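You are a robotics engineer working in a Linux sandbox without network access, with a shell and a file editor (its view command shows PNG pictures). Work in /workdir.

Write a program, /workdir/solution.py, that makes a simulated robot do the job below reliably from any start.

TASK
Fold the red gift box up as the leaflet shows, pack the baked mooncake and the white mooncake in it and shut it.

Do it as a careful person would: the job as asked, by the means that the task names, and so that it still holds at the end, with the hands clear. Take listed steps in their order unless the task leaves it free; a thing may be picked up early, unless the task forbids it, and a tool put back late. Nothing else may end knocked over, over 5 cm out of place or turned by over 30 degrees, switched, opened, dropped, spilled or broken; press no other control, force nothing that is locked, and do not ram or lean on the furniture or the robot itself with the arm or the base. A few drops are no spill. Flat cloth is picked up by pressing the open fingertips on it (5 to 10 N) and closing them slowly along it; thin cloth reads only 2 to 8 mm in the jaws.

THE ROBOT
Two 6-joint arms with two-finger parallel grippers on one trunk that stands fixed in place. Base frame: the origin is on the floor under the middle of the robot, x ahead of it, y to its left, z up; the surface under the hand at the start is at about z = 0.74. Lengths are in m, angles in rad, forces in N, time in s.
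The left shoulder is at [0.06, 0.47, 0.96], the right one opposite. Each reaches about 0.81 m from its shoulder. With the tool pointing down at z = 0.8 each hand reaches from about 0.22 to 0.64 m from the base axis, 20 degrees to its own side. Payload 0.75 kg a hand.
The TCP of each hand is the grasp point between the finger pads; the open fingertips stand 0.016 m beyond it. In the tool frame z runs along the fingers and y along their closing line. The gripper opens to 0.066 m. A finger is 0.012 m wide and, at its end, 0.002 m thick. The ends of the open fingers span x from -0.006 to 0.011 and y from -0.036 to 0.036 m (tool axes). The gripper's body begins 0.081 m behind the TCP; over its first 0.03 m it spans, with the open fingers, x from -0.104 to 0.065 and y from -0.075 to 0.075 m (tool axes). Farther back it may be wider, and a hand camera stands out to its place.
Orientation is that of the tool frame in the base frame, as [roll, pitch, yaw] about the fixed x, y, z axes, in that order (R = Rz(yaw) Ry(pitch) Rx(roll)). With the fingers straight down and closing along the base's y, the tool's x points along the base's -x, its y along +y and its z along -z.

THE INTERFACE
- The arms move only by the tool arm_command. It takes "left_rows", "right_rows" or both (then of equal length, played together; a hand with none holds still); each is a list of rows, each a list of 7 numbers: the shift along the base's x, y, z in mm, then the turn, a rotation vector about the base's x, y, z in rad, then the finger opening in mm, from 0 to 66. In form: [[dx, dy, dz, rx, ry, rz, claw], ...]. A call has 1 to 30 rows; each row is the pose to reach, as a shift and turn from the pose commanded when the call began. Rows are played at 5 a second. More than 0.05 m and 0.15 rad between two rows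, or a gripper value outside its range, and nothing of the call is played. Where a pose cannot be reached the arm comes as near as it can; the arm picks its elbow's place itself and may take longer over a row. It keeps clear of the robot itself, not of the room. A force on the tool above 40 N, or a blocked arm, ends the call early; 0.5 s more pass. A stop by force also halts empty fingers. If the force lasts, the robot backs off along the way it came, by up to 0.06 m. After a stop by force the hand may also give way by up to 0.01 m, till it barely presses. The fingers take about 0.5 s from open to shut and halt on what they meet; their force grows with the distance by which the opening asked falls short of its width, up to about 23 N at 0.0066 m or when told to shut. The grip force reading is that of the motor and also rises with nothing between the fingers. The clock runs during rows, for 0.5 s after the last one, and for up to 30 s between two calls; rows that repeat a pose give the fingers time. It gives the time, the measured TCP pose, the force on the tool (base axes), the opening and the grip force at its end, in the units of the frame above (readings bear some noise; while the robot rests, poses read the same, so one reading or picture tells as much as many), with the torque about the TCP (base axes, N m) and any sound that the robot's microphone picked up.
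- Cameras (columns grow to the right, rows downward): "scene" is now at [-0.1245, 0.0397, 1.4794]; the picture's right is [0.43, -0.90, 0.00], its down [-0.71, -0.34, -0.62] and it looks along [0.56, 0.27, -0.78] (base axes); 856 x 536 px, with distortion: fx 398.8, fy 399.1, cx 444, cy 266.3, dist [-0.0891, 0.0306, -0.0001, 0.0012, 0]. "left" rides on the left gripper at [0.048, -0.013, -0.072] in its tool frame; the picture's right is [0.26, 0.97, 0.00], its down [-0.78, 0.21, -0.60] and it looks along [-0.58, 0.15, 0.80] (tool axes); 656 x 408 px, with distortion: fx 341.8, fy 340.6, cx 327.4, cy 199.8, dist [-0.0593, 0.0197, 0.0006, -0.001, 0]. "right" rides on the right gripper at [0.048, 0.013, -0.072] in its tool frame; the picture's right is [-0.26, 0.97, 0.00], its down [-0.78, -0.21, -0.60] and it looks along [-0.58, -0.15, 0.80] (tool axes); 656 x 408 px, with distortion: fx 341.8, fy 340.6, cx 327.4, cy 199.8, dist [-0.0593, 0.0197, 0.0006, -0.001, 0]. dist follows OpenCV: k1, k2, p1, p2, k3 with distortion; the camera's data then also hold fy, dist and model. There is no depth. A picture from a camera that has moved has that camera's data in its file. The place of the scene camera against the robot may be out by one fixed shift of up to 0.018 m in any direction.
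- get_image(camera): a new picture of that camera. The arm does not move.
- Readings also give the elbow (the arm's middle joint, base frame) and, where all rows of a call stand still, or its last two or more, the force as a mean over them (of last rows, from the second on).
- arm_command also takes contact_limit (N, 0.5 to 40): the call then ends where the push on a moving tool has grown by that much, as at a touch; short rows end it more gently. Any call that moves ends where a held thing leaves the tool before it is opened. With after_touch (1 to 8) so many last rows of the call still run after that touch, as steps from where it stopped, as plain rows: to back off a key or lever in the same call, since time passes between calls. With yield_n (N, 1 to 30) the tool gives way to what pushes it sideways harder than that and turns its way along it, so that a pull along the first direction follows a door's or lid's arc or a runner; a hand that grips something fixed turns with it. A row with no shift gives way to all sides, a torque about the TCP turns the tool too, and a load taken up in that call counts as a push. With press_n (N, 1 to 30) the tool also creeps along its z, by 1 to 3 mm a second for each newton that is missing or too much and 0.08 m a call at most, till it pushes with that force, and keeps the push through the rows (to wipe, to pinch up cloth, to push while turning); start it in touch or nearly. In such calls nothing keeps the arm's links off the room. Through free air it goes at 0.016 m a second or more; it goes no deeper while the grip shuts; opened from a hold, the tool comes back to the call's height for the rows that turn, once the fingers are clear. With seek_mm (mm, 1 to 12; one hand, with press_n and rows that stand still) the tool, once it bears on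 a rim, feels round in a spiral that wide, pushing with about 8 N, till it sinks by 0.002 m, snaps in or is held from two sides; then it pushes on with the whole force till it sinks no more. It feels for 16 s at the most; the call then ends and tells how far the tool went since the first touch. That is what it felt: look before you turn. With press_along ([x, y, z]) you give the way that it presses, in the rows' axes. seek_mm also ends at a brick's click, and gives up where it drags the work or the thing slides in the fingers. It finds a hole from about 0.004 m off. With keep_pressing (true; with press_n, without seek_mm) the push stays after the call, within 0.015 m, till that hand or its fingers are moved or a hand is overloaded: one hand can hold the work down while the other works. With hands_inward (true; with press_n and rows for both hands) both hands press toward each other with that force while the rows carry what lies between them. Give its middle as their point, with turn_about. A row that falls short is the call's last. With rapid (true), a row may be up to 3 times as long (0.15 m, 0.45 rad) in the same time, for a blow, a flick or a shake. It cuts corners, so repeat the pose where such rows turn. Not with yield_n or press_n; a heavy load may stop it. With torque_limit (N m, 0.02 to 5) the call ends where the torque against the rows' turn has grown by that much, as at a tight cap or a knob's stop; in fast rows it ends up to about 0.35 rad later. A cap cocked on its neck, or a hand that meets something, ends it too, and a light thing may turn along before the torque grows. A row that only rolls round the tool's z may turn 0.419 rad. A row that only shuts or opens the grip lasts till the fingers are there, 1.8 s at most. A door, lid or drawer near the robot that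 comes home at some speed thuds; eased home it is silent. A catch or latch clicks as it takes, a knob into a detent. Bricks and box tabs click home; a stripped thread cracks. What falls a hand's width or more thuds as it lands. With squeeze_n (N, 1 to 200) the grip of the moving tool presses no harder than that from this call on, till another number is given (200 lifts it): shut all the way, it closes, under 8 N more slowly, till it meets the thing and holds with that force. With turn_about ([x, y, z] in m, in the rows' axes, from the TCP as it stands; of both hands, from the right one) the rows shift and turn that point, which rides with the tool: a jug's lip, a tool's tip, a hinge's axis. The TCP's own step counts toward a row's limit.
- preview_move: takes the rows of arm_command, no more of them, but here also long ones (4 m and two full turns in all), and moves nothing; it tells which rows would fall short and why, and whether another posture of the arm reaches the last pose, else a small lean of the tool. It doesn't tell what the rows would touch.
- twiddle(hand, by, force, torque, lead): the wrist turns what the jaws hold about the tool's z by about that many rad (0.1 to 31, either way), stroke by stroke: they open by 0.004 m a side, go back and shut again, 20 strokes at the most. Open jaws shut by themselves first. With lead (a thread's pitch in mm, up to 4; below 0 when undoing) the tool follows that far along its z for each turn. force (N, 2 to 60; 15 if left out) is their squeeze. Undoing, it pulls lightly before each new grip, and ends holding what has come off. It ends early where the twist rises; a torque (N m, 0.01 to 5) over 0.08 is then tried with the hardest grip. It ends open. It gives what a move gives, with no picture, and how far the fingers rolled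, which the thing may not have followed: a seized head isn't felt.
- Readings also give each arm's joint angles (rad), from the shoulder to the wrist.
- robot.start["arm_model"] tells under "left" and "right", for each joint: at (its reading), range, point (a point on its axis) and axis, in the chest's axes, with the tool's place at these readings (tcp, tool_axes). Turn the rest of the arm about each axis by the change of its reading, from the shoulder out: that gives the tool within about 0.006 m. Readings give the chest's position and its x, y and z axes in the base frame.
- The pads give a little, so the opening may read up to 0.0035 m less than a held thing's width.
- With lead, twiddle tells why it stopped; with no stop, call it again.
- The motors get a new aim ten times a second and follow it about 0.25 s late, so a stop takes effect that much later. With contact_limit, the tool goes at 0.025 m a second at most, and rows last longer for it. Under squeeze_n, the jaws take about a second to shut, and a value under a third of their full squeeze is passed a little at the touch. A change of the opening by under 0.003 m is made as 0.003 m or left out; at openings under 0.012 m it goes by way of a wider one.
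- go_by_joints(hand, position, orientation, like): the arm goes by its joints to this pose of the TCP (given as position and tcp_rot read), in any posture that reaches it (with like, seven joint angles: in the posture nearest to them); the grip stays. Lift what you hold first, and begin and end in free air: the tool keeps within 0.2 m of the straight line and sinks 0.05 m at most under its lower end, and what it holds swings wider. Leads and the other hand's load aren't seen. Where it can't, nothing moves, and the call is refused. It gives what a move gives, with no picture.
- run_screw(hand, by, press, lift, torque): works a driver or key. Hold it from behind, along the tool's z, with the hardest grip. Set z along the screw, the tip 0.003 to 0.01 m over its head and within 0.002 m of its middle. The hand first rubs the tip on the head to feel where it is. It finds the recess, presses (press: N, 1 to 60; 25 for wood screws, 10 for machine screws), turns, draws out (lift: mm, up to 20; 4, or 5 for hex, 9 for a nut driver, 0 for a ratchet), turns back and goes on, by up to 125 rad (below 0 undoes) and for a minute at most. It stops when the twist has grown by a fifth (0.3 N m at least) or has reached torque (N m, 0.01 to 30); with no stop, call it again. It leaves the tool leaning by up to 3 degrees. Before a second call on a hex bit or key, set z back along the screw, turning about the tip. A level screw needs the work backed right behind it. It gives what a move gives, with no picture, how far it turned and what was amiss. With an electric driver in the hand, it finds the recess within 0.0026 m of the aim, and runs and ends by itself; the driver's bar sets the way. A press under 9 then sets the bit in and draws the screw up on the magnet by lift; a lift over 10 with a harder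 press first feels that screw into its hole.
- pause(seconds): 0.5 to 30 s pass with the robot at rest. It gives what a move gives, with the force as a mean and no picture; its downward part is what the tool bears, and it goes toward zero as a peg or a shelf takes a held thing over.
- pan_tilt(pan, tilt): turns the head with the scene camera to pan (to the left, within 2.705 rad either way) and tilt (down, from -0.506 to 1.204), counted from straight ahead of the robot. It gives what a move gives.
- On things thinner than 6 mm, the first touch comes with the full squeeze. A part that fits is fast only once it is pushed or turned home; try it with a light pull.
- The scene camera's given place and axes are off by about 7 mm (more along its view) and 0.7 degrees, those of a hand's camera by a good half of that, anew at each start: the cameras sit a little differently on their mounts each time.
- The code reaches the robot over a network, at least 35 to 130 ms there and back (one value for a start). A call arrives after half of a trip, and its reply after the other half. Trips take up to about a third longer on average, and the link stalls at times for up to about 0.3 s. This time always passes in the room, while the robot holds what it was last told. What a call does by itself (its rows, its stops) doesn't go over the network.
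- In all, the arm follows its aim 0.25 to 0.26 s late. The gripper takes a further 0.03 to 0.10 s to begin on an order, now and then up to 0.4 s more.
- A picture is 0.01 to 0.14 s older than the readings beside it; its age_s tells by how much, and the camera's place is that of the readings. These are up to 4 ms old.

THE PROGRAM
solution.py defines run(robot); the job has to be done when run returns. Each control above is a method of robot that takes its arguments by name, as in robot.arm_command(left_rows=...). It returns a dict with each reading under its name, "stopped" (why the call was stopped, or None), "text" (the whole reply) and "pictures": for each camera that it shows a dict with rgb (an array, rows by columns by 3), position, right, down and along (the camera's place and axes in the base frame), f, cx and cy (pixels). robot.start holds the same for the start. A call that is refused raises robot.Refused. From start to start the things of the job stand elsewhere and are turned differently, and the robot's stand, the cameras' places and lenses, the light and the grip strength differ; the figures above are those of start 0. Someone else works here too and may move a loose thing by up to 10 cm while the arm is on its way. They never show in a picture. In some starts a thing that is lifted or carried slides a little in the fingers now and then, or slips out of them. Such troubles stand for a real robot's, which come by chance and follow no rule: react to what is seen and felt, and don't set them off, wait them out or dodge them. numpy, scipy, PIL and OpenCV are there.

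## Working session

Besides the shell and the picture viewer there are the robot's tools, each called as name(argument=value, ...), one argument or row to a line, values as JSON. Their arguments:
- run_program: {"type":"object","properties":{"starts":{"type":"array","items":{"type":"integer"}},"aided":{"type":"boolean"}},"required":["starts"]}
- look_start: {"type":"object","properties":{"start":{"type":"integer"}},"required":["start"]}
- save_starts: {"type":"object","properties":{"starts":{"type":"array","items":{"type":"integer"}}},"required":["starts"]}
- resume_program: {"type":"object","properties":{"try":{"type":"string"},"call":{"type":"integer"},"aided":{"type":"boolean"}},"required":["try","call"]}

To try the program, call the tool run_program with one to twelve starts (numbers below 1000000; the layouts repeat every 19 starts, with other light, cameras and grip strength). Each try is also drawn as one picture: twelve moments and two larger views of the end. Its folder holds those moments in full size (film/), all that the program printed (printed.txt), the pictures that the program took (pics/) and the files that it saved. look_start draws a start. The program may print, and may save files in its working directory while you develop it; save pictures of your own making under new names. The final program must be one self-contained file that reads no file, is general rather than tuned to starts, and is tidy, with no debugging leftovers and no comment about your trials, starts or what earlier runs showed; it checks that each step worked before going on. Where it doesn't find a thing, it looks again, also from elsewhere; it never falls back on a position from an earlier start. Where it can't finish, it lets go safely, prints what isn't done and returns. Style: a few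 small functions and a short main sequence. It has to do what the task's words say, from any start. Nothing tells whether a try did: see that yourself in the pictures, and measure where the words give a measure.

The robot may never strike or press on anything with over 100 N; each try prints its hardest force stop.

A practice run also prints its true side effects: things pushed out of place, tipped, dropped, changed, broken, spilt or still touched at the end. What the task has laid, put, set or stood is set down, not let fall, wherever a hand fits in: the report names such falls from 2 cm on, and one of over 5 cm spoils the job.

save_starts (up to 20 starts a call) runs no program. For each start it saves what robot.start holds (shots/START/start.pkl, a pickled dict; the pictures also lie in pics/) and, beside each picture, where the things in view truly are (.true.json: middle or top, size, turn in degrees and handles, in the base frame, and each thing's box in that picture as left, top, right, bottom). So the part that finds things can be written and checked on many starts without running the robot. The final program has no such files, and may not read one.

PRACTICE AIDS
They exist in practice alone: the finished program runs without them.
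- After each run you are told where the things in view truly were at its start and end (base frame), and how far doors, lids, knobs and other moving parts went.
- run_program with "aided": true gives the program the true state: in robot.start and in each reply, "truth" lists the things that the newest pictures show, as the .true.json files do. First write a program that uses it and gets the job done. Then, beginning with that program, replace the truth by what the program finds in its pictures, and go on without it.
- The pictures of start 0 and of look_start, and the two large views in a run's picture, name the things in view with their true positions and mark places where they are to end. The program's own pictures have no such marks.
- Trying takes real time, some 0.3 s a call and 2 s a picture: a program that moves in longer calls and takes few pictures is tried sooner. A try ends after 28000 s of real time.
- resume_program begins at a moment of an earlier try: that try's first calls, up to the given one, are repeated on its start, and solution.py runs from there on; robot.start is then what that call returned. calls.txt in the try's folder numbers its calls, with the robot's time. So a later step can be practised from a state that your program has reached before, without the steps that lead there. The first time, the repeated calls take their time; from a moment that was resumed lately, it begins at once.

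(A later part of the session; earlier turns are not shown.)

resume_program(
  try="070_start16",
  call=681,
  aided=true,
)

```text
start 16: the program crashed; ended at 1129 s after 10 calls; force stops 0; side effects: none; picture: runs/072_start16/film.png
truly, at the start (base frame, m): red gift box middle [0.441, 0.205, 0.741], turned -12.0 degrees; baked mooncake middle [0.414, -0.09, 0.755], turned -27.0 degrees; red gift box inside top [0.441, 0.207, 0.743], turned -12.0 degrees; white mooncake middle [0.461, -0.22, 0.755], turned -89.0 degrees; red gift box left front ear middle [0.32, 0.152, 0.741], turned to -0.0 degrees (shut 90.0, open 0.0); red gift box left side middle [0.336, 0.228, 0.741], turned to -0.0 degrees (shut 90.0, open 0.0); red gift box front wall middle [0.425, 0.13, 0.741], turned to -0.0 degrees (shut 90.0, open 0.0); red gift box wall top middle [0.419, 0.102, 0.741], turned to -0.0 degrees (shut 90.0, open 0.0); red gift box inner wall middle [0.413, 0.074, 0.741], turned to -0.0 degrees (shut 90.0, open 0.0); red gift box left back ear middle [0.353, 0.303, 0.741], turned to 0.0 degrees (shut 90.0, open 0.0); red gift box back wall middle [0.457, 0.281, 0.741], turned to -0.0 degrees (shut 90.0, open 0.0); red gift box left lid wing middle [0.381, 0.373, 0.741], turned to 0.0 degrees (shut 90.0, open 0.0); red gift box right front ear middle [0.529, 0.107, 0.741], turned to -0.0 degrees (shut 90.0, open 0.0); red gift box right side middle [0.546, 0.183, 0.741], turned to -0.0 degrees (shut 90.0, open 0.0); red gift box lid middle [0.473, 0.351, 0.741], turned to -0.0 degrees (shut 90.0, open 0.0); red gift box right back ear middle [0.562, 0.258, 0.741], turned to 0.0 degrees (shut 90.0, open 0.0)
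truly, at the end (base frame, m): red gift box middle [0.41, -0.069, 0.741], turned 7.0 degrees; baked mooncake middle [0.537, -0.177, 0.755], turned -27.0 degrees; red gift box inside top [0.41, -0.068, 0.743], turned 7.0 degrees; white mooncake middle [0.461, -0.22, 0.755], turned -89.0 degrees; red gift box wall top middle [0.416, -0.117, 0.793], turned to 86.3 degrees (shut 90.0, open 0.0); red gift box inner wall middle [0.415, -0.114, 0.768], turned to 92.9 degrees (shut 90.0, open 0.0); red gift box front wall middle [0.416, -0.121, 0.767], turned to 89.5 degrees (shut 90.0, open 0.0); red gift box right back ear middle [0.457, -0.016, 0.766], turned to 92.1 degrees (shut 90.0, open 0.0); red gift box left back ear middle [0.352, -0.027, 0.767], turned to 89.1 degrees (shut 90.0, open 0.0); red gift box left lid wing middle [0.319, 0.071, 0.768], turned to 98.2 degrees (shut 90.0, open 0.0); red gift box right side middle [0.491, -0.06, 0.767], turned to 91.1 degrees (shut 90.0, open 0.0); red gift box left side middle [0.33, -0.079, 0.767], turned to 90.7 degrees (shut 90.0, open 0.0); red gift box back wall middle [0.401, 0.007, 0.744], turned to 6.2 degrees (shut 90.0, open 0.0); red gift box lid flap middle [0.388, 0.119, 0.775], turned to 98.9 degrees (shut 90.0, open 0.0); red gift box lid middle [0.393, 0.079, 0.751], turned to -1.4 degrees (shut 90.0, open 0.0); red gift box right lid wing middle [0.467, 0.088, 0.768], turned to 99.4 degrees (shut 90.0, open 0.0)
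truly, parts that move: red gift box left front ear turns from 90 (shut) to 0 (open) degrees: -0 at the start, -0 to -0 on the way, -0 at the end; red gift box left side turns from 90 (shut) to 0 (open) degrees: -0 at the start, -0 to 90.7 on the way, 90.7 at the end; red gift box front wall turns from 90 (shut) to 0 (open) degrees: -0 at the start, -0 to 89.5 on the way, 89.5 at the end; red gift box wall top turns from 90 (shut) to 0 (open) degrees: -0 at the start, -0 to 86.3 on the way, 86.3 at the end; red gift box inner wall turns from 90 (shut) to 0 (open) degrees: -0 at the start, -0 to 92.9 on the way, 92.9 at the end; red gift box left back ear turns from 90 (shut) to 0 (open) degrees: 0 at the start, 0 to 89.2 on the way, 89.1 at the end; red gift box back wall turns from 90 (shut) to 0 (open) degrees: -0 at the start, -0.1 to 25 on the way, 6.2 at the end; red gift box left lid wing turns from 90 (shut) to 0 (open) degrees: 0 at the start, 0 to 172 on the way, 98.2 at the end
  plan lift the lid | l cost 0.03 tilt 17 az 67 cam 99 | r cost 0.40 tilt 15 az -80 cam 100
   lifted 2.9 back=25 bear+=92 bear-=89 flap=99 front=90 inner=93 lid=2 side+=91 side-=91 top=86 wing+=100 wing-=97 box [411. -68. 741.] 7 t0
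Traceback (most recent call last):
  File "solution.py", line 1400, in run
    crease(w,'back')
    ~~~~~~^^^^^^^^^^
  File "solution.py", line 1038, in crease
    lift_edge(world, 'top' if name == 'front' and world.angles[name] < 4 else name)
    ~~~~~~~~~^^^^^^^^^^^^^^^^^^^^^^^^^^^^^^^^^^^^^^^^^^^^^^^^^^^^^^^^^^^^^^^^^^^^^^
  File "solution.py", line 1026, in lift_edge
    lift_lid(world)
    ~~~~~~~~^^^^^^^
  File "solution.py", line 986, in lift_lid
    world.inspect(arm, 'back')
    ~~~~~~~~~~~~~^^^^^^^^^^^^^
  File "solution.py", line 668, in inspect
    for T in self.viewpoints(arm, names or ['bottom']):
             ~~~~~~~~~~~~~~~^^^^^^^^^^^^^^^^^^^^^^^^^^
  File "solution.py", line 654, in viewpoints
    panels, points, pixels, normals = box_edges(self.lens, box, self.angles, masked=False)
                                                ^^^^^^^^^
AttributeError: 'World' object has no attribute 'lens'
```

```bash
cd /workdir/dev; cat geom.py box.py vis.py
```

```text
import re
from itertools import product
from types import SimpleNamespace

import cv2
import numpy as np
import scipy.linalg
from scipy.spatial import cKDTree
from scipy.spatial.transform import Rotation

X, Y, Z = np.eye(3)
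TABLE = 740.0                      # all lengths are in mm


def unit(v):
    v = np.asarray(v, float)
    return v / np.linalg.norm(v)


def rot(axis, degrees):
    return cv2.Rodrigues(unit(axis) * np.radians(degrees))[0]


def rotvec(R):
    return Rotation.from_matrix(R).as_rotvec()


def frame(R=np.eye(3), p=(0, 0, 0)):
    T = np.eye(4)
    T[:3, :3], T[:3, 3] = R, p
    return T


def about(point, R):
    return frame(R, point - R @ point)


def nudge(point, step):
    """A shift step[:3] with a turn step[3:] about the point."""
    return frame(p=step[:3]) @ about(point, cv2.Rodrigues(np.array(step[3:], float))[0])


def apply(T, points):
    return np.asarray(points, float) @ T[:3, :3].T + T[:3, 3]


inv = np.linalg.inv

# ---------------------------------------------------------------- the box
# Box frame: origin on the table under the middle of the bottom, y toward the lid.
CARD = 2.9


def mirrored(half):
    return half + [(-x, y) for x, y in reversed(half)]


def make_panels():
    """name: (parent, point on the hinge, direction away from the hinge, outline), lying flat."""
    panels = {
        'bottom': (None, (0, 0), (0, 1), mirrored([(81.5, -51.6), (81.5, 51.6)])),
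        'front': ('bottom', (0, -51.6), (0, -1), mirrored([(82.7, -102.8), (82.7, -56), (81, -51.6)])),
        'top': ('front', (0, -102.8), (0, -1), mirrored([(78.5, -109.6), (78.5, -102.8)])),
        'inner': ('top', (0, -109.6), (0, -1), mirrored(
            [(27.5, -157.8), (30, -160.8), (60, -160.8), (62.5, -157.8), (76.2, -157.8), (78.5, -109.6)])),
        'back': ('bottom', (0, 51.6), (0, 1), mirrored([(80.9, 51.6), (80.9, 102.6)])),
        'lid': ('back', (0, 102.6), (0, 1), mirrored([(76.9, 102.6), (76.9, 195.6)])),
        'flap': ('lid', (0, 195.6), (0, 1), mirrored([(71.5, 195.6), (60, 237.7)])),
    }
    for s, mark in ((1, '+'), (-1, '-')):
        for name, parent, hinge, away, outline in (
                ('side', 'bottom', (81.5, 0), (1, 0), [(81.5, -48.2), (132, -48.2), (132, 48.2), (81.5, 48.2)]),
                ('fear', 'side' + mark, (106, -48.2), (0, -1),
                 [(84.3, -48.2), (84.3, -107.3), (120, -107.3), (130.2, -87), (130.2, -48.2)]),
                ('bear', 'side' + mark, (106, 48.2), (0, 1),
                 [(130.2, 48.2), (130.2, 87), (119.5, 106.4), (84, 106.4), (84, 48.2)]),
                ('wing', 'lid', (76.9, 164.5), (1, 0),
                 [(76.9, 108.5), (84, 109.5), (92, 115), (101, 124), (108, 135), (119, 157), (119, 172), (76.9, 189.5)])):
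            panels[name + mark] = (parent, (s * hinge[0], hinge[1]), (s * away[0], away[1]),
                                   [(s * x, y) for x, y in outline][::s])
    return panels


PANELS = make_panels()
SLOTS = [[(s * x, y) for x, y in ((26, -47.2), (26, -42.3), (63, -42.3), (63, -47.2))][::s] for s in (1, -1)]


def fold(angles):
    """The frame of each panel in the box frame, at these hinge angles."""
    frames = {}
    for name, (parent, hinge, away, _) in PANELS.items():
        turn = rot(np.cross((*away, 0), Z), angles.get(name, 0))
        frames[name] = frames.get(parent, np.eye(4)) @ about(np.array((*hinge, CARD / 2)), turn)
    return frames


def family(names):
    """These panels and all that hang on them."""
    names = list(names)
    for name, (parent, *_) in PANELS.items():
        names += [name] * (parent in names)
    return names


def make_outline():
    """Points along all edges: panel, place, outward normal, and the crease on which each lies."""
    rows = []
    for name, (_, _, _, outline) in PANELS.items():
        for loop in [outline] + (SLOTS if name == 'bottom' else []):
            for a, b in zip(np.array(loop), np.roll(loop, -1, 0)):
                count = int(np.linalg.norm(b - a) / 3)
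                normal = np.cross((*unit(b - a), 0), Z) if count else None
                for point in np.linspace(a, b, count + 2)[1:-1]:
                    crease = [n for n, (parent, hinge, away, _) in PANELS.items() if parent and name in (n, parent)
                              and abs(np.dot(point - hinge, away)) < 0.1]
                    rows.append((name, (*point, CARD / 2), normal, crease[0] if crease else ''))
    return [np.array(column) for column in zip(*rows)]


def make_chart():
    """Which panel covers each square millimetre of the flat blank."""
    chart = np.full((500, 500), -1, np.int32)
    for i, (_, _, _, outline) in enumerate(PANELS.values()):
        cv2.fillPoly(chart, [np.int32(np.round(outline)) + 250], i)
    return chart


OUTLINE, CHART = make_outline(), make_chart()


def hidden(points, eye, frames):
    """Which of these points (box frame) lie behind a panel."""
    behind = np.zeros(len(points), bool)
    for i, T in enumerate(frames.values()):
        p, e = apply(inv(T), points) - Z * CARD / 2, apply(inv(T), eye) - Z * CARD / 2
        share = p[:, 2] / (p[:, 2] - e[2] + 1e-9)
        hit = np.clip(p + share[:, None] * (e - p) + 250.5, 0, 499).astype(int)
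        behind |= (share > 0) & (share < 1) & (abs(p[:, 2]) > 0.2) & (CHART[hit[:, 1], hit[:, 0]] == i)
    return behind


def visible_edges(eye, angles):
    """The edge points seen from the eye: their panels, places and normals in the panels' own frames."""
    names, points, normals, creases = OUTLINE
    frames, points = fold(angles), points.copy()
    keep = np.array([not c or angles.get(c, 0) > 40 for c in creases]) & (names != 'top')
    keep &= (names != creases) | ~np.isin(names, ('wing+', 'wing-', 'flap'))
    for name, T in frames.items():
        sight = apply(inv(T), eye) - points[names == name]
        points[names == name, 2] += CARD / 2 * np.sign(sight[:, 2])
        keep[names == name] &= abs(sight[:, 2]) > 0.12 * np.linalg.norm(sight, axis=1)
    keep &= ~hidden(carry(frames, names, points), eye, frames)
    return names[keep], points[keep], normals[keep]


def carry(frames, names, points):
    placed = np.empty_like(points)
    for name, T in frames.items():
        placed[names == name] = apply(T, points[names == name])
    return placed

# ---------------------------------------------------------------- pictures
PIVOT = np.array([0, 0, 100.0])            # near the fingertips, in a hand camera's frame


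class View:
    """A picture with its camera, and maps of what is red card and what is dark robot."""

    def __init__(self, picture):
        self.pose = frame(np.array([picture[k] for k in ('right', 'down', 'along')]).T,
                          np.array(picture['position']) * 1000)
        self.picture = picture
        self.focal = np.array([picture['f'], picture.get('fy', picture['f'])])
        self.middle = np.array([picture['cx'], picture['cy']])
        self.dist = np.array(picture.get('dist', np.zeros(5)))
        self.rgb = cv2.GaussianBlur(np.float32(picture['rgb']), (0, 0), 0.8)
        self.log = np.log(self.rgb + 8)
        r, g, b = self.log.transpose(2, 0, 1)
        self.red = np.clip((r - g - np.maximum(g - b, 0) - 0.28) / 0.2, 0, 1)
        light = self.rgb.max(2)
        dark = (light < 0.5 * np.percentile(light, 97)) & (self.red < 0.3)
        self.dark = np.float32(cv2.morphologyEx(np.uint8(dark), cv2.MORPH_OPEN, np.ones((7, 7))))
        self.near_dark = cv2.dilate(self.dark, np.ones((7, 7)))

    def pixels(self, points):
        """Points in the camera's frame to pixels."""
        depth = np.maximum(points[..., 2], 5)
        x, y = np.clip(points[..., 0] / depth, -2, 2), np.clip(points[..., 1] / depth, -2, 2)
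        k1, k2, p1, p2, _ = self.dist
        rr = x * x + y * y
        gain = 1 + k1 * rr + k2 * rr * rr
        return self.middle + self.focal * np.stack([x * gain + 2 * p1 * x * y + p2 * (rr + 2 * x * x),
                                                    y * gain + 2 * p2 * x * y + p1 * (rr + 2 * y * y)], -1)

    def rays(self, pixels):
        K = np.array([[self.focal[0], 0, self.middle[0]], [0, self.focal[1], self.middle[1]], [0, 0, 1]])
        flat = cv2.undistortPoints(np.float64(pixels).reshape(-1, 1, 2), K, self.dist)[:, 0]
        return np.c_[flat, np.ones(len(flat))]

    def sample(self, image, pixels):
        return cv2.remap(image, np.float32(pixels), None, cv2.INTER_LINEAR, borderMode=cv2.BORDER_REPLICATE)

    def holds(self, pixels, margin=3):
        return ((pixels > margin) & (pixels < np.array(self.red.shape[::-1]) - margin)).all(-1)

    def card_edges(self, pixels, normals, reach):
        """How strongly red card ends at each whole step along the normals, within the reach."""
        line = pixels[:, None] + np.arange(-reach - 4, reach + 5)[None, :, None] * normals[:, None]
        log, red, dark = (self.sample(image, line) for image in (self.log, self.red, self.dark))
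        step = np.linalg.norm(log[:, 5:-3] - log[:, 3:-5], axis=2)
        return step * red[:, 2:-6] * (1 - np.maximum(dark[:, 8:], dark[:, 6:-2])) * self.holds(line[:, 4:-4])


def peaks(strength, floor):
    """For each row the offset of the best peak from the middle, near ones preferred, and whether there is one."""
    reach = strength.shape[1] // 2
    offsets = np.arange(-reach, reach + 1)
    a, b, c = strength[:, :-2], strength[:, 1:-1], strength[:, 2:]
    worth = np.where((b >= a) & (b > c) & (b > floor), np.minimum(b, 0.5), 0) * (1 - 0.7 * abs(offsets[1:-1]) / reach)
    rows, best = np.arange(len(b)), worth.argmax(1)
    a, b, c = a[rows, best], b[rows, best], c[rows, best]
    return offsets[best + 1] + 0.5 * (a - c) / np.minimum(a - 2 * b + c, -1e-6), worth[rows, best] > 0


def image_edges(view, points, tangents, outward):
    """Pixels and outward image normals of edge points given in the camera's frame."""
    pixels = view.pixels(points)
    normals = (view.pixels(points + tangents) - pixels)[:, ::-1] * (1, -1)
    normals *= np.sign(((view.pixels(points + outward) - pixels) * normals).sum(1))[:, None]
    return pixels, normals / (np.linalg.norm(normals, axis=1)[:, None] + 1e-9)


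def box_edges(view, box, angles, skip=(), masked=True):
    """The box's edges as they should appear; box is its frame in the camera's frame."""
    names, points, normals = visible_edges(inv(box)[:3, 3], angles)
    frames = {name: box @ T for name, T in fold(angles).items()}
    placed = carry(frames, names, points)
    pixels, across = image_edges(view, placed, carry(frames, names, points + np.cross(normals, Z)) - placed,
                                 carry(frames, names, points + normals) - placed)
    keep = view.holds(pixels) & (placed[:, 2] > 20) & ~np.isin(names, skip)
    if masked and keep.any():
        keep[keep] = view.sample(view.near_dark, pixels[keep, None])[:, 0] < 0.5
    return names[keep], points[keep], pixels[keep], across[keep]


def scan_hinge(view, box, angles, name, skip):
    """The angle of this hinge that suits the picture best, whatever was expected."""
    def support(angle):
        _, _, pixels, normals = box_edges(view, box, {**angles, name: angle}, skip)
        strength = view.card_edges(pixels, normals, 3) * (1 - abs(np.arange(-3, 4)) / 8) if len(pixels) else np.zeros((0, 1))
        return (np.interp(strength.max(1), (0.03, 0.15), (-0.6, 0.6)).sum()) - min(abs(angle - angles[name]) / 8, 4)

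    return max(np.arange(-56., 150, 2), key=support)


def fit_box(view, box, spread, angles, free, reaches, x, skip=()):
    """Move the box (a frame in the camera's frame) and its free hinges onto the picture's edges.

    spread is the covariance of its shift and turn about the fingertips, free the uncertainty of each
    free hinge. Gives that shift and turn, their covariance, the angles, and the share of edges found."""
    scale = scipy.linalg.block_diag(np.linalg.cholesky(spread), np.diag(list(free.values())))

    def state(x):
        x = scale @ x
        return nudge(PIVOT, x[:6]) @ box, {**angles, **{n: angles.get(n, 0) + d for n, d in zip(free, x[6:])}}

    def project(x):
        T, bends = state(x)
        return view.pixels(apply(T, carry(fold(bends), names, points)))

    for reach in reaches:
        names, points, pixels, normals = box_edges(view, *state(x), skip)
        if len(names) < 10:
            return None
        offset, found = peaks(view.card_edges(pixels, normals, reach), 0.08)
        J = np.stack([((project(x + 0.01 * e) - pixels) * normals).sum(1) / 0.01 for e in np.eye(len(x))], 1)
        step, H = robust_step(J, offset, found, x, max(reach / 6, 0.6), 0.15)
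        x += step
    good = found & (abs(offset - J @ step) < 1.5)
    spread = scale @ inv(H) @ scale.T
    return SimpleNamespace(step=(scale @ x)[:6], spread=spread[:6, :6], angles=state(x)[1],
                           doubt=dict(zip(free, np.sqrt(np.diag(spread)[6:]))),
                           support={n: np.where(found, 1, -2)[names == n].sum() for n in PANELS},
                           count=good.sum(), share=good.mean(), box=state(x)[0],
                           info=dict(pixels=pixels, res=offset - J @ step, found=found, names=names))


def find_edges(view, box, spread, angles, doubt, unsure):
    """The best fit from several starts: first without the unsure hinges, which are then sought one by one."""
    wide = np.sqrt(np.trace(spread[:3, :3])) > 6 or any(d > 6 for n, d in doubt.items() if n not in unsure)
    fit = None
    for seed in range(12):
        new = fit_box(view, box, spread, angles, doubt, (40, 40) * int(wide) + (24, 14, 8, 5, 3, 3),
                      np.random.default_rng(seed).normal(size=6 + len(doubt)) * (seed > 0), family(unsure))
        if new and (fit is None or new.count > fit.count):
            fit = new
        if fit and fit.share > 0.8 - 0.03 * seed:
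            break
    if fit and unsure:
        angles = dict(fit.angles)
        for i, name in enumerate(unsure):
            angles[name] = scan_hinge(view, fit.box, angles, name, family(unsure[i + 1:]))
        start = np.r_[np.linalg.solve(np.linalg.cholesky(spread), fit.step), np.zeros(len(doubt))]
        fit = fit_box(view, box, spread, angles, {**doubt, **dict.fromkeys(unsure, 6)}, (8, 5, 3, 3), start)
    return fit


def finger_edges(gap):
    """Points, tangents and outward directions along the outline of both fingertips (tool frame)."""
    rows = []
    for side in (1, -1):
        a, b, a_up, b_up = (np.array([[8.75, 0.4, 16.85], [-1.3, 0, 15.95], [15, 13.55, -14], [-18.5, 4.6, -34]])
                            + Y * gap / 2) * (1, side, 1)
        for start, end, outward in ((a, a_up, X), (b, b_up, -X), (a, b, Z)):
            rows += [(point, unit(end - start), outward) for point in np.linspace(start, end, 14)[2:-2]]
    return [np.array(column) for column in zip(*rows)]


def fit_fingers(view, tool, gap):
    """The tool's frame in the camera's frame, from the outline of the fingertips; None if they don't show."""
    points, tangents, outward = finger_edges(gap)
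    sigma, x = np.array([4, 4, 5, 0.004, 0.004, 0.004]), np.zeros(6)

    def state(x):
        return nudge(np.zeros(3), x * sigma) @ tool

    for reach in (45, 45, 30, 15, 8, 4, 3):
        T = state(x)
        pixels, normals = image_edges(view, apply(T, points), tangents @ T[:3, :3].T, outward @ T[:3, :3].T)
        line = pixels[:, None] + np.arange(-reach - 4, reach + 5)[None, :, None] * normals[:, None]
        light, dark = view.sample(view.rgb.max(2), line), view.sample(view.dark, line)
        offset, found = peaks((light[:, 5:-3] - light[:, 3:-5]) / 200 * dark[:, :-8] * (1 - dark[:, 8:]), 0.08)
        J = np.stack([((view.pixels(apply(state(x + 0.01 * e), points)) - pixels) * normals).sum(1) / 0.01
                      for e in np.eye(6)], 1)
        step = robust_step(J, offset, found, x, max(reach / 5, 0.5))[0]
        x += step
    return state(x) if (found & (abs(offset - J @ step) < 1)).mean() > 0.85 else None


def robust_step(J, offset, found, x, scale, worth=1.0):
    """A least-squares step that shrugs off false matches; x is in units of its own uncertainty."""
    step = np.zeros(len(x))
    for _ in range(8):
        weight = worth * found / (scale ** 2 + (offset - J @ step) ** 2)
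        H = J.T @ (J * weight[:, None]) + np.eye(len(x))
        step = np.linalg.solve(H, J.T @ (weight * offset) - x)
    return step, H
```

```bash
cd /workdir/dev; cat arm.py world.py
```

```text
# ---------------------------------------------------------------- the arms
SHOULDER = {'left': np.array([60., 470, 960]), 'right': np.array([60., -470, 960])}
UPPER, FOREARM, HAND = np.array([59.55, 0, 300]), 300.0, 199.8
PLAY = np.array([4.8, 10.4, 7.8, 2, 2, 4]) / 1000          # rad that friction holds each joint back
GIVE = np.array([4, 2.6, 2.65, 11, 7, 20]) / 1000          # rad that it gives for each N m
DOWN = np.diag([-1., 1, -1])
TIP = np.array([3.7, 0, 16.3])                             # between the fingertips, in the tool's frame


class Trouble(Exception):
    """A step did not go as planned."""


def spin(axis, angle):
    return cv2.Rodrigues(axis * angle)[0]


def chain(side, q):
    """The tool's frame, and a point on each joint's axis and that axis."""
    waist = spin(Z, q[0])
    upper = waist @ spin(Y, q[1])
    fore = upper @ spin(Y, q[2])
    rolled = fore @ spin(Z, q[3])
    tool = rolled @ spin(Y, q[4]) @ spin(Z, q[5])
    shoulder = SHOULDER[side]
    elbow = shoulder + upper @ UPPER
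    wrist = elbow + fore[:, 2] * FOREARM
    return (frame(tool, wrist + tool[:, 2] * HAND), np.array([shoulder, shoulder, elbow, wrist, wrist, wrist]),
            np.array([Z, waist[:, 1], waist[:, 1], fore[:, 2], rolled[:, 1], tool[:, 2]]))


def joints(side, T):
    """The joint angles that put the tool there."""
    x, y, z = T[:3, 3] - T[:3, 2] * HAND - SHOULDER[side]
    upper, offset, out = np.linalg.norm(UPPER), np.arctan2(UPPER[0], UPPER[2]), np.hypot(x, y)
    bend = np.arccos(np.clip((out ** 2 + z ** 2 - upper ** 2 - FOREARM ** 2) / (2 * upper * FOREARM), -1, 1))
    q = [np.arctan2(y, x), np.arctan2(out, z) - np.arctan2(FOREARM * np.sin(bend), upper + FOREARM * np.cos(bend))
         - offset, bend + offset]
    M = (spin(Z, q[0]) @ spin(Y, q[1] + q[2])).T @ T[:3, :3]
    return np.array(q + [np.arctan2(M[1, 2], M[0, 2]), np.arccos(np.clip(M[2, 2], -1, 1)), np.arctan2(M[2, 1], -M[2, 0])])


def strain(side, T):
    """How near this pose takes the arm to its limits; from 1 on it is out of bounds."""
    _, shoulder, elbow, roll, pitch, turn = np.degrees(joints(side, T))
    return max((95 - elbow) / 55, (elbow - 120) / 40, (shoulder - 30) / 36, (abs(roll) - 70) / 60,
               (45 - pitch) / 30, (pitch - 90) / 30, (abs(turn) - 120) / 45, 0)


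def give(side, q, push):
    """How far the joints give under the arm's own weight and while the fingertips push with this force."""
    tool, points, axes = chain(side, q)
    torque = np.zeros(6)
    for force, place, count in ((-7.8 * Z, points[1:3].mean(0), 2), (-7.8 * Z, points[2:4].mean(0), 3),
                                (-8.8 * Z, apply(tool, (-10, 0, -110)), 6), (-push, apply(tool, TIP), 6)):
        torque[:count] += (axes * np.cross(place - points, force / 1000)).sum(1)[:count]
    return GIVE * torque


def between(side, A, B, share):
    """On the straight way from A to B, turned as the joints would turn it."""
    a, b = joints(side, A), joints(side, B)
    turn = rotvec(B[:3, :3] @ A[:3, :3].T)
    direct = np.linalg.norm(turn) < 0.3 and abs(a - b).max() < 1
    R = spin(turn, share) @ A[:3, :3] if direct else chain(side, a + (b - a) * share)[0][:3, :3]
    return frame(R, A[:3, 3] + (B[:3, 3] - A[:3, 3]) * share)


def apart(A, B):
    """Distance and angle (degrees) between two frames."""
    return np.linalg.norm(A[:3, 3] - B[:3, 3]), np.degrees(np.linalg.norm(rotvec(A[:3, :3] @ B[:3, :3].T)))


def wrapped(angle):
    return (angle + np.pi) % (2 * np.pi) - np.pi


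class Arm:
    """One arm, driven in true poses: its errors of reading, its sag and its friction are allowed for."""
    MIDDLE = np.array([400, 150, TABLE])

    def __init__(self, robot, side):
        self.robot, self.side = robot, side
        self.signs = np.array([-1, 1, 1, -1, 1, -1]) if side == 'left' else np.ones(6)
        self.error = np.zeros(12)          # of the six joints; shift and turn of the whole arm
        self.laden = False                 # whether it carries a cake
        self.mount = None                  # the tool in the camera's frame
        self.clicks = 0                    # heard while it moved
        self.take(robot.start)
        self.command, self.aim, self.gap = self.read, self.read, round(self.opening)
        self.lead, self.trim, self.push = np.zeros(6), np.zeros(3), np.zeros(3)

    def take(self, reply):
        self.read = frame(Rotation.from_euler('xyz', reply[self.side + '_tcp_rot']).as_matrix(),
                          np.array(reply[self.side + '_position']) * 1000)
        self.q = np.delete(reply[self.side + '_joint angles'], 2) * self.signs
        self.q[:3] = joints(self.side, self.read)[:3]
        self.opening = reply[self.side + '_finger_gap'] * 1000
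        self.reply = reply
        self.clicks += str(reply.get('heard')).count('click')

    def pose(self, error=None):
        error = self.error if error is None else error
        return nudge(self.MIDDLE, error[6:]) @ chain(self.side, self.q + error[:6])[0]

    def motors(self, T):
        return joints(self.side, inv(nudge(self.MIDDLE, self.error[6:])) @ T) - self.error[:6]

    def anchor(self, T):
        """Go there by the joints, which also makes the commanded pose known."""
        q = self.motors(T)
        self.aim, self.lead, self.push = T, np.zeros(6), np.zeros(3)
        self.command = chain(self.side, q - give(self.side, q, self.push))[0]
        self.take(self.robot.go_by_joints(
            hand=self.side, position=(self.command[:3, 3] / 1000).tolist(), like=np.insert(q * self.signs, 2, 0).tolist(),
            orientation=Rotation.from_matrix(self.command[:3, :3]).as_euler('xyz').tolist()))

    def rows(self, steps):
        """Rows for these (pose, opening, push) steps, which become the arm's aim."""
        start, before, rows = self.command, self.motors(self.aim), []
        for self.aim, self.gap, self.push in steps:
            last, q = self.command, self.motors(frame(p=self.trim) @ self.aim)
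            self.lead = np.clip(self.lead + 10 * wrapped(self.motors(self.aim) - before), -PLAY, PLAY)
            before = self.motors(self.aim)
            self.command = chain(self.side, q + self.lead - give(self.side, q, self.push))[0]
            count = int(max(np.divide(apart(last, self.command), (48, 8.2)))) + 1
            for T in (between(self.side, last, self.command, (i + 1) / count) for i in range(count)):
                rows.append([*map(float, T[:3, 3] - start[:3, 3]), *map(float, rotvec(T[:3, :3] @ start[:3, :3].T)),
                             float(np.clip(self.gap, 0, 66))])
        return rows

    def steps(self, path, pace):
        """The waypoints (pose[, opening[, push]]) cut into steps of at most pace mm."""
        steps, (A, a, f) = [], (self.aim, self.gap, self.push)
        for B, b, g in ((*point, None, None)[:3] for point in path):
            b, g = a if b is None else b, np.zeros(3) if g is None else g
            turn = sum(apart(between(self.side, A, B, i / 4), between(self.side, A, B, (i + 1) / 4))[1] for i in range(4))
            count = int(max(apart(A, B)[0] + np.linalg.norm(g - f), turn * max(pace / 6.5, 1.2), abs(b - a) / 2) / pace) + 1
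            steps += [(between(self.side, A, B, s), a + (b - a) * s, f + (g - f) * s) for s in np.arange(1, count + 1) / count]
            A, a, f = B, b, g
        return steps

    def follow(self, path, pace=8, **options):
        steps = self.steps(path, pace)
        while steps:
            self.take(self.robot.arm_command(**{self.side + '_rows': self.rows(steps[:26])}, **options))
            why = self.reply['stopped'] or 'out of reach' * ('out of reach' in self.reply['text'])
            if why:
                self.command, self.aim, self.lead, self.push = self.read, self.pose(), np.zeros(6), np.zeros(3)
                if 'left the tool' not in why or self.laden:
                    raise Trouble(f'the {self.side} arm stopped short: {why}')
                print('   (left the tool)',why[:30])
            steps = self.steps(steps[int(re.search(r'row (\d+)', why + ' row 26')[1]):], pace * 2) if why else steps[26:]

    def go(self, T=None, gap=None, push=None, pace=30, **options):
        self.follow([(self.aim if T is None else T, gap, push)], pace, **options)

    def rise(self, height, gap=None):
        self.go(frame(p=Z * height) @ self.aim, gap, pace=min(30, height / 2))

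    def insist(self, direction, most):
        """Push harder along this direction, with at most so many N, until the hand has got to its aim."""
        for _ in range(5):
            miss = (self.aim[:3, 3] - self.pose()[:3, 3]) @ direction
            more = min(0.9 * miss, most - self.push @ direction)
            if more < 1:
                break
            self.go(push=self.push + more * direction, pace=4)
        return miss

    def settle(self, within=0.7):
        """In free air: take out what is left between the aim and the pose."""
        for _ in range(4):
            aim, miss = self.aim, self.aim[:3, 3] - self.pose()[:3, 3]
            if not within < np.linalg.norm(miss) < 8:
                break
            self.trim = np.clip(self.trim + 0.4 * miss, -4, 4)
            self.aim = self.pose()
            self.go(aim)


def lean(azimuth, tilt, heading):
    """A hand whose closing line heads that way when upright, leaning back toward the azimuth (all in degrees)."""
    return rot(rot(Z, azimuth) @ Y, tilt) @ rot(Z, heading - 90) @ DOWN


def fingertip(R, point, finger=0, gap=0):
    """The pose with this finger's tip (+1, -1; 0: between both) over the point and its lowest corner at that height."""
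    corners = [(x, s * (gap / 2 + y), 0) for x in (-5, 5) for y in (0, 2) for s in ((finger,) if finger else (1, -1))]
    offset = R @ (TIP + Y * finger * gap / 2)
    offset[2] = ((TIP + corners) @ R[2]).min()
    return frame(R, point - offset)


def block(*spans):
    """Points on a grid that fills these (from, to) spans."""
    axes = [np.linspace(a, b, int(abs(b - a) / 16) + 2) for a, b in spans]
    return np.stack(np.meshgrid(*axes), -1).reshape(-1, 3)


BODY = np.vstack([block((-22, 22), (-75, 75), (-69, -100)), block((45, 65), (-25, 25), (-68, -100)),
                  block((-108, -22), (-22, 22), (-89, -124)), block((-30, 30), (-32, 32), (-115, -215))])
FINGER = np.array([(x, y, TIP[2] - d) for d in np.arange(0, 85, 6) for x in (-1.3 - 0.345 * d, 3.7, 8.75 + 0.2 * d)
                   for y in (0.09 * d, 2 + 0.46 * d)])


def hull(T, gap, pad=0):
    """Points on the hand; its body may be padded."""
    body = BODY + pad * np.sign(BODY - (0, 0, -100))
    return apply(T, np.vstack([body] + [(FINGER + Y * gap / 2) * (1, s, 1) for s in (1, -1)]))

# ---------------------------------------------------------------- what is known
CAKE_RADIUS, CAKE_HEIGHT = 27.5, 31.0
PLATFORM = (182, 872)                      # the robot's own platform lies nearer and lower than this


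class World:
    """The arms and the box, with one joint estimate of the arms' errors and the box's place."""
    ARM_SPREAD = np.r_[np.radians([0.8, 0.8, 0.8, 2.5, 3, 4]), 7, 7, 7, np.radians([0.4, 0.4, 0.4])]
    JITTER = np.r_[[0.45] * 3, [0.002] * 3]

    def __init__(self, robot):
        self.robot = robot
        self.arms = self.left, self.right = Arm(robot, 'left'), Arm(robot, 'right')
        self.state = np.zeros(27)
        self.left.error, self.right.error, self.place = self.state[:12], self.state[12:24], self.state[24:]
        self.spread = np.diag(np.r_[self.ARM_SPREAD, self.ARM_SPREAD, 0, 0, 0] ** 2)
        self.angles = {name: 0.0 for name in PANELS}
        self.doubt = {}                    # of the hinges that have been bent, in degrees
        self.cakes, self.edge = [], None

    def other(self, arm):
        return self.right if arm is self.left else self.left

    def clicks(self):
        return self.left.clicks + self.right.clicks

    def box(self, place=None):
        x, y, yaw = self.place if place is None else place
        return frame(spin(Z, yaw), (x, y, TABLE))

    def panel(self, name, changed=()):
        return self.box() @ fold({**self.angles, **dict(changed)})[name]

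    def hinge(self, name, changed=()):
        """A frame on this hinge: x leads away from it in the parent's plane, z is the parent's inward normal."""
        parent, point, away, _ = PANELS[name]
        return self.panel(parent, changed) @ frame(np.array([(*away, 0), np.cross(Z, (*away, 0)), Z]).T, (*point, CARD / 2))

    def loosen(self, shift, turn):
        """The box may have moved by about so many mm and degrees."""
        self.spread[24:, 24:] += np.diag([shift, shift, np.radians(turn)]) ** 2

    def expect(self, name, angle, doubt):
        self.angles[name] = angle
        self.doubt = {n: d for n, d in {**self.doubt, name: doubt}.items() if d}

    def view(self, arm):
        view = self.lens = View(self.robot.get_image(camera=arm.side)['pictures'][arm.side])
        if arm.mount is None:
            arm.mount = fit_fingers(view, inv(view.pose) @ arm.read, arm.opening)
        return view

    def look(self, arm, *unsure):
        """Update the estimate from this hand's picture, seeking the unsure hinges anew; the first one must show."""
        view = self.view(arm)
        if arm.mount is None:
            return False
        part = slice(0, 12) if arm is self.left else slice(12, 24)

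        def seen(state):
            return arm.mount @ inv(arm.pose(state[part])) @ self.box(state[24:])

        box, G = seen(self.state), np.zeros((6, 27))
        for i in range(27):
            change = seen(self.state + 1e-4 * np.eye(27)[i]) @ inv(box)
            G[:, i] = np.r_[apply(change, PIVOT) - PIVOT, rotvec(change[:3, :3])] / 1e-4
        spread = G @ self.spread @ G.T + np.diag(self.JITTER ** 2)
        fit = find_edges(view, box, spread, self.angles, self.doubt, unsure)
        DEBUG(self, arm, view, box, fit, spread, unsure)
        if fit is None or fit.count < 40 or fit.share < 0.65:
            return False
        vague = [n for n in unsure if sum(fit.support[m] for m in family([n])) < 12 or fit.doubt[n] > 2.5]
        if unsure and unsure[0] in vague:
            return False
        gain = self.spread @ G.T @ inv(spread)
        self.state += gain @ fit.step
        self.spread -= gain @ (spread - fit.spread) @ gain.T
        self.angles.update({name: angle for name, angle in fit.angles.items() if name not in vague})
        self.doubt.update({name: max(doubt, 1.5) for name, doubt in fit.doubt.items() if name not in vague})
        return True

    def viewpoints(self, arm, names):
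        """Poses of this hand from which these panels show their angles well, the best first."""
        target = np.mean([apply(self.panel(n), (*np.mean(PANELS[n][3], 0), 0)) for n in names], 0)
        other = hull(self.other(arm).aim, self.other(arm).gap, 10)
        views = []
        for tilt, heading, distance in product((5, 30), range(0, 360, 30), (170, 220)):
            R = lean(bearing(SHOULDER[arm.side] - target), tilt, heading)
            views.append(Move(arm, [(frame(R, target - R @ apply(inv(arm.mount), np.array([0, -0.15, 1]) * distance)), 66)]))
        views = self.rank(views, np.vstack([self.obstacles(), other]))
        for view in views:
            T = view.path[0][0]
            box = arm.mount @ inv(T) @ self.box()
            hands = apply(arm.mount @ inv(T), np.vstack([hull(T, 66), other]))
            panels, points, pixels, normals = box_edges(self.lens, box, self.angles, masked=False)
            clear = cKDTree(self.lens.pixels(hands[hands[:, 2] > 15])).query(pixels)[0] > 20
            worth = [min(clear[~np.isin(panels, family(names))].sum(), 150) / 3]
            for name in names:
                turned = apply(box, carry(fold({**self.angles, name: self.angles[name] + 1}), panels, points))
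                worth.append(np.minimum(abs(((self.lens.pixels(turned) - pixels) * normals).sum(1)), 1.5)[clear].sum())
            view.penalty = view.cost / 2 + sum(apart(arm.aim, T)) / 600 + sum(20 / (value + 1) for value in worth)
        return [view.path[0][0] for view in sorted(views, key=lambda view: view.penalty)]

    def inspect(self, arm, *names):
        """Find the box's place and measure these hinges, from several places if need be."""
        if not names and self.look(arm):
            return
        tried = []
        for T in self.viewpoints(arm, names or ['bottom']):
            if len(tried) < 4 and all(apart(T, A)[1] > 35 for A in tried):
                tried.append(T)
                self.travel(arm, T, 66)
                if self.look(arm, *names):
                    return
                self.loosen(8, 4)
        raise Trouble(f"cannot make out the box's {' and '.join(names) or 'place'}")

    def card(self):
        """Points all over the card, in the box's frame, and the panel of each."""
        names = np.array(list(PANELS))[CHART[SURFACE[:, 1] + 250, SURFACE[:, 0] + 250]]
        return names, carry(fold(self.angles), names, SURFACE + Z * CARD / 2)

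    def obstacles(self, spare=()):
        """Points on the cakes and on the raised panels, except the spared ones."""
        names, card = self.card()
        return np.vstack([apply(self.box(), card[(card[:, 2] > 8) & ~np.isin(names, spare)]), np.zeros((1, 3))]
                         + [cake + CAKE for cake in self.cakes])

    def cost(self, arm, poses, obstacles):
        """How awkward these (pose, opening) pairs are for the arm; from 1 on they cannot be used."""
        costs = [strain(arm.side, pose[0]) for pose in poses]
        if max(costs) >= 1:
            return max(costs) + 10
        for T, gap, *_ in poses:
            x, y, z = (points := hull(T, gap)).T
            room = min(obstacles.query(points, distance_upper_bound=20)[0].min(), z[:len(BODY)].min() - TABLE,
                       np.maximum(x - PLATFORM[0], z - PLATFORM[1]).min() + 4, self.beyond(points).min())
            costs.append(max(16 - room, 0) / 12)
        return max(costs) + 0.1 * np.mean(costs) - 0.1

    def beyond(self, points):
        """How far these points keep from what stands around the free part of the table."""
        x, y, z = np.moveaxis(points, -1, 0)
        return np.minimum(np.max([self.edge + 310 + np.minimum(0.5 * (z - TABLE), 70) - x, y - 120, z - 1020], 0),
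                          np.max([self.edge + 170 - x, 430 - y, z - 1020], 0))

    def rank(self, options, obstacles):
        """The usable ones of these moves, the least awkward first."""
        tree = cKDTree(obstacles)
        moves = [SimpleNamespace(**{**vars(move), 'cost': self.cost(move.arm, sample(move.path), tree)}) for move in options]
        return sorted((move for move in moves if move.cost < 1), key=lambda move: move.cost + move.penalty)

    def travel(self, arm, T, gap=None, spare=()):
        """Take the hand there by a way that keeps clear of everything."""
        gap, other = arm.gap if gap is None else gap, self.other(arm)
        obstacles = cKDTree(np.vstack([self.obstacles(spare), hull(other.aim, other.gap, 6)]))

        def lifted(A, height):
            return frame(p=Z * max(TABLE + height - A[2, 3], 0)) @ A

        def awkward(way):
            poses = [(between(arm.side, A, B, share), max(gap, arm.gap)) for A, B in zip([arm.aim] + way, way)
                     for share in np.linspace(0, 1, 3 + int(apart(A, B)[0] / 20 + apart(A, B)[1] / 10))[1:-1]]
            return self.cost(arm, poses, obstacles)

        ways = [[T]] + [[lifted(arm.aim, height), *via, lifted(T, height), T]
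                        for via in ([], [REST[arm.side]]) for height in (90, 130, 180, 250)]
        enough = max(0.6, self.cost(arm, [(arm.aim, arm.gap), (T, gap)], obstacles) + 0.05)
        way = next((way for way in ways if awkward(way) < enough), None) or min(ways, key=awkward)
        arm.follow([(A, gap) for A in way], 40)

    def park(self, arm):
        if apart(arm.aim, REST[arm.side])[0] > 20:
            self.travel(arm, REST[arm.side])


def sample(path):
    return path[::len(path) // 6 + 1] + path[-1:] * (len(path) > 5)


SURFACE = np.array([(x, y, 0) for x in range(-132, 133, 6) for y in range(-160, 240, 6) if CHART[y + 250, x + 250] >= 0])
CAKE = np.array([(r * np.cos(a), r * np.sin(a), z) for a in np.arange(0, 6.28, 0.3)
                 for r, z in ((CAKE_RADIUS, 8), (CAKE_RADIUS, 19), (CAKE_RADIUS, CAKE_HEIGHT), (13, CAKE_HEIGHT))])
REST = {'left': frame(lean(0, 0, 60), (290, 370, 930)), 'right': frame(lean(0, 0, 120), (290, -270, 930))}
```

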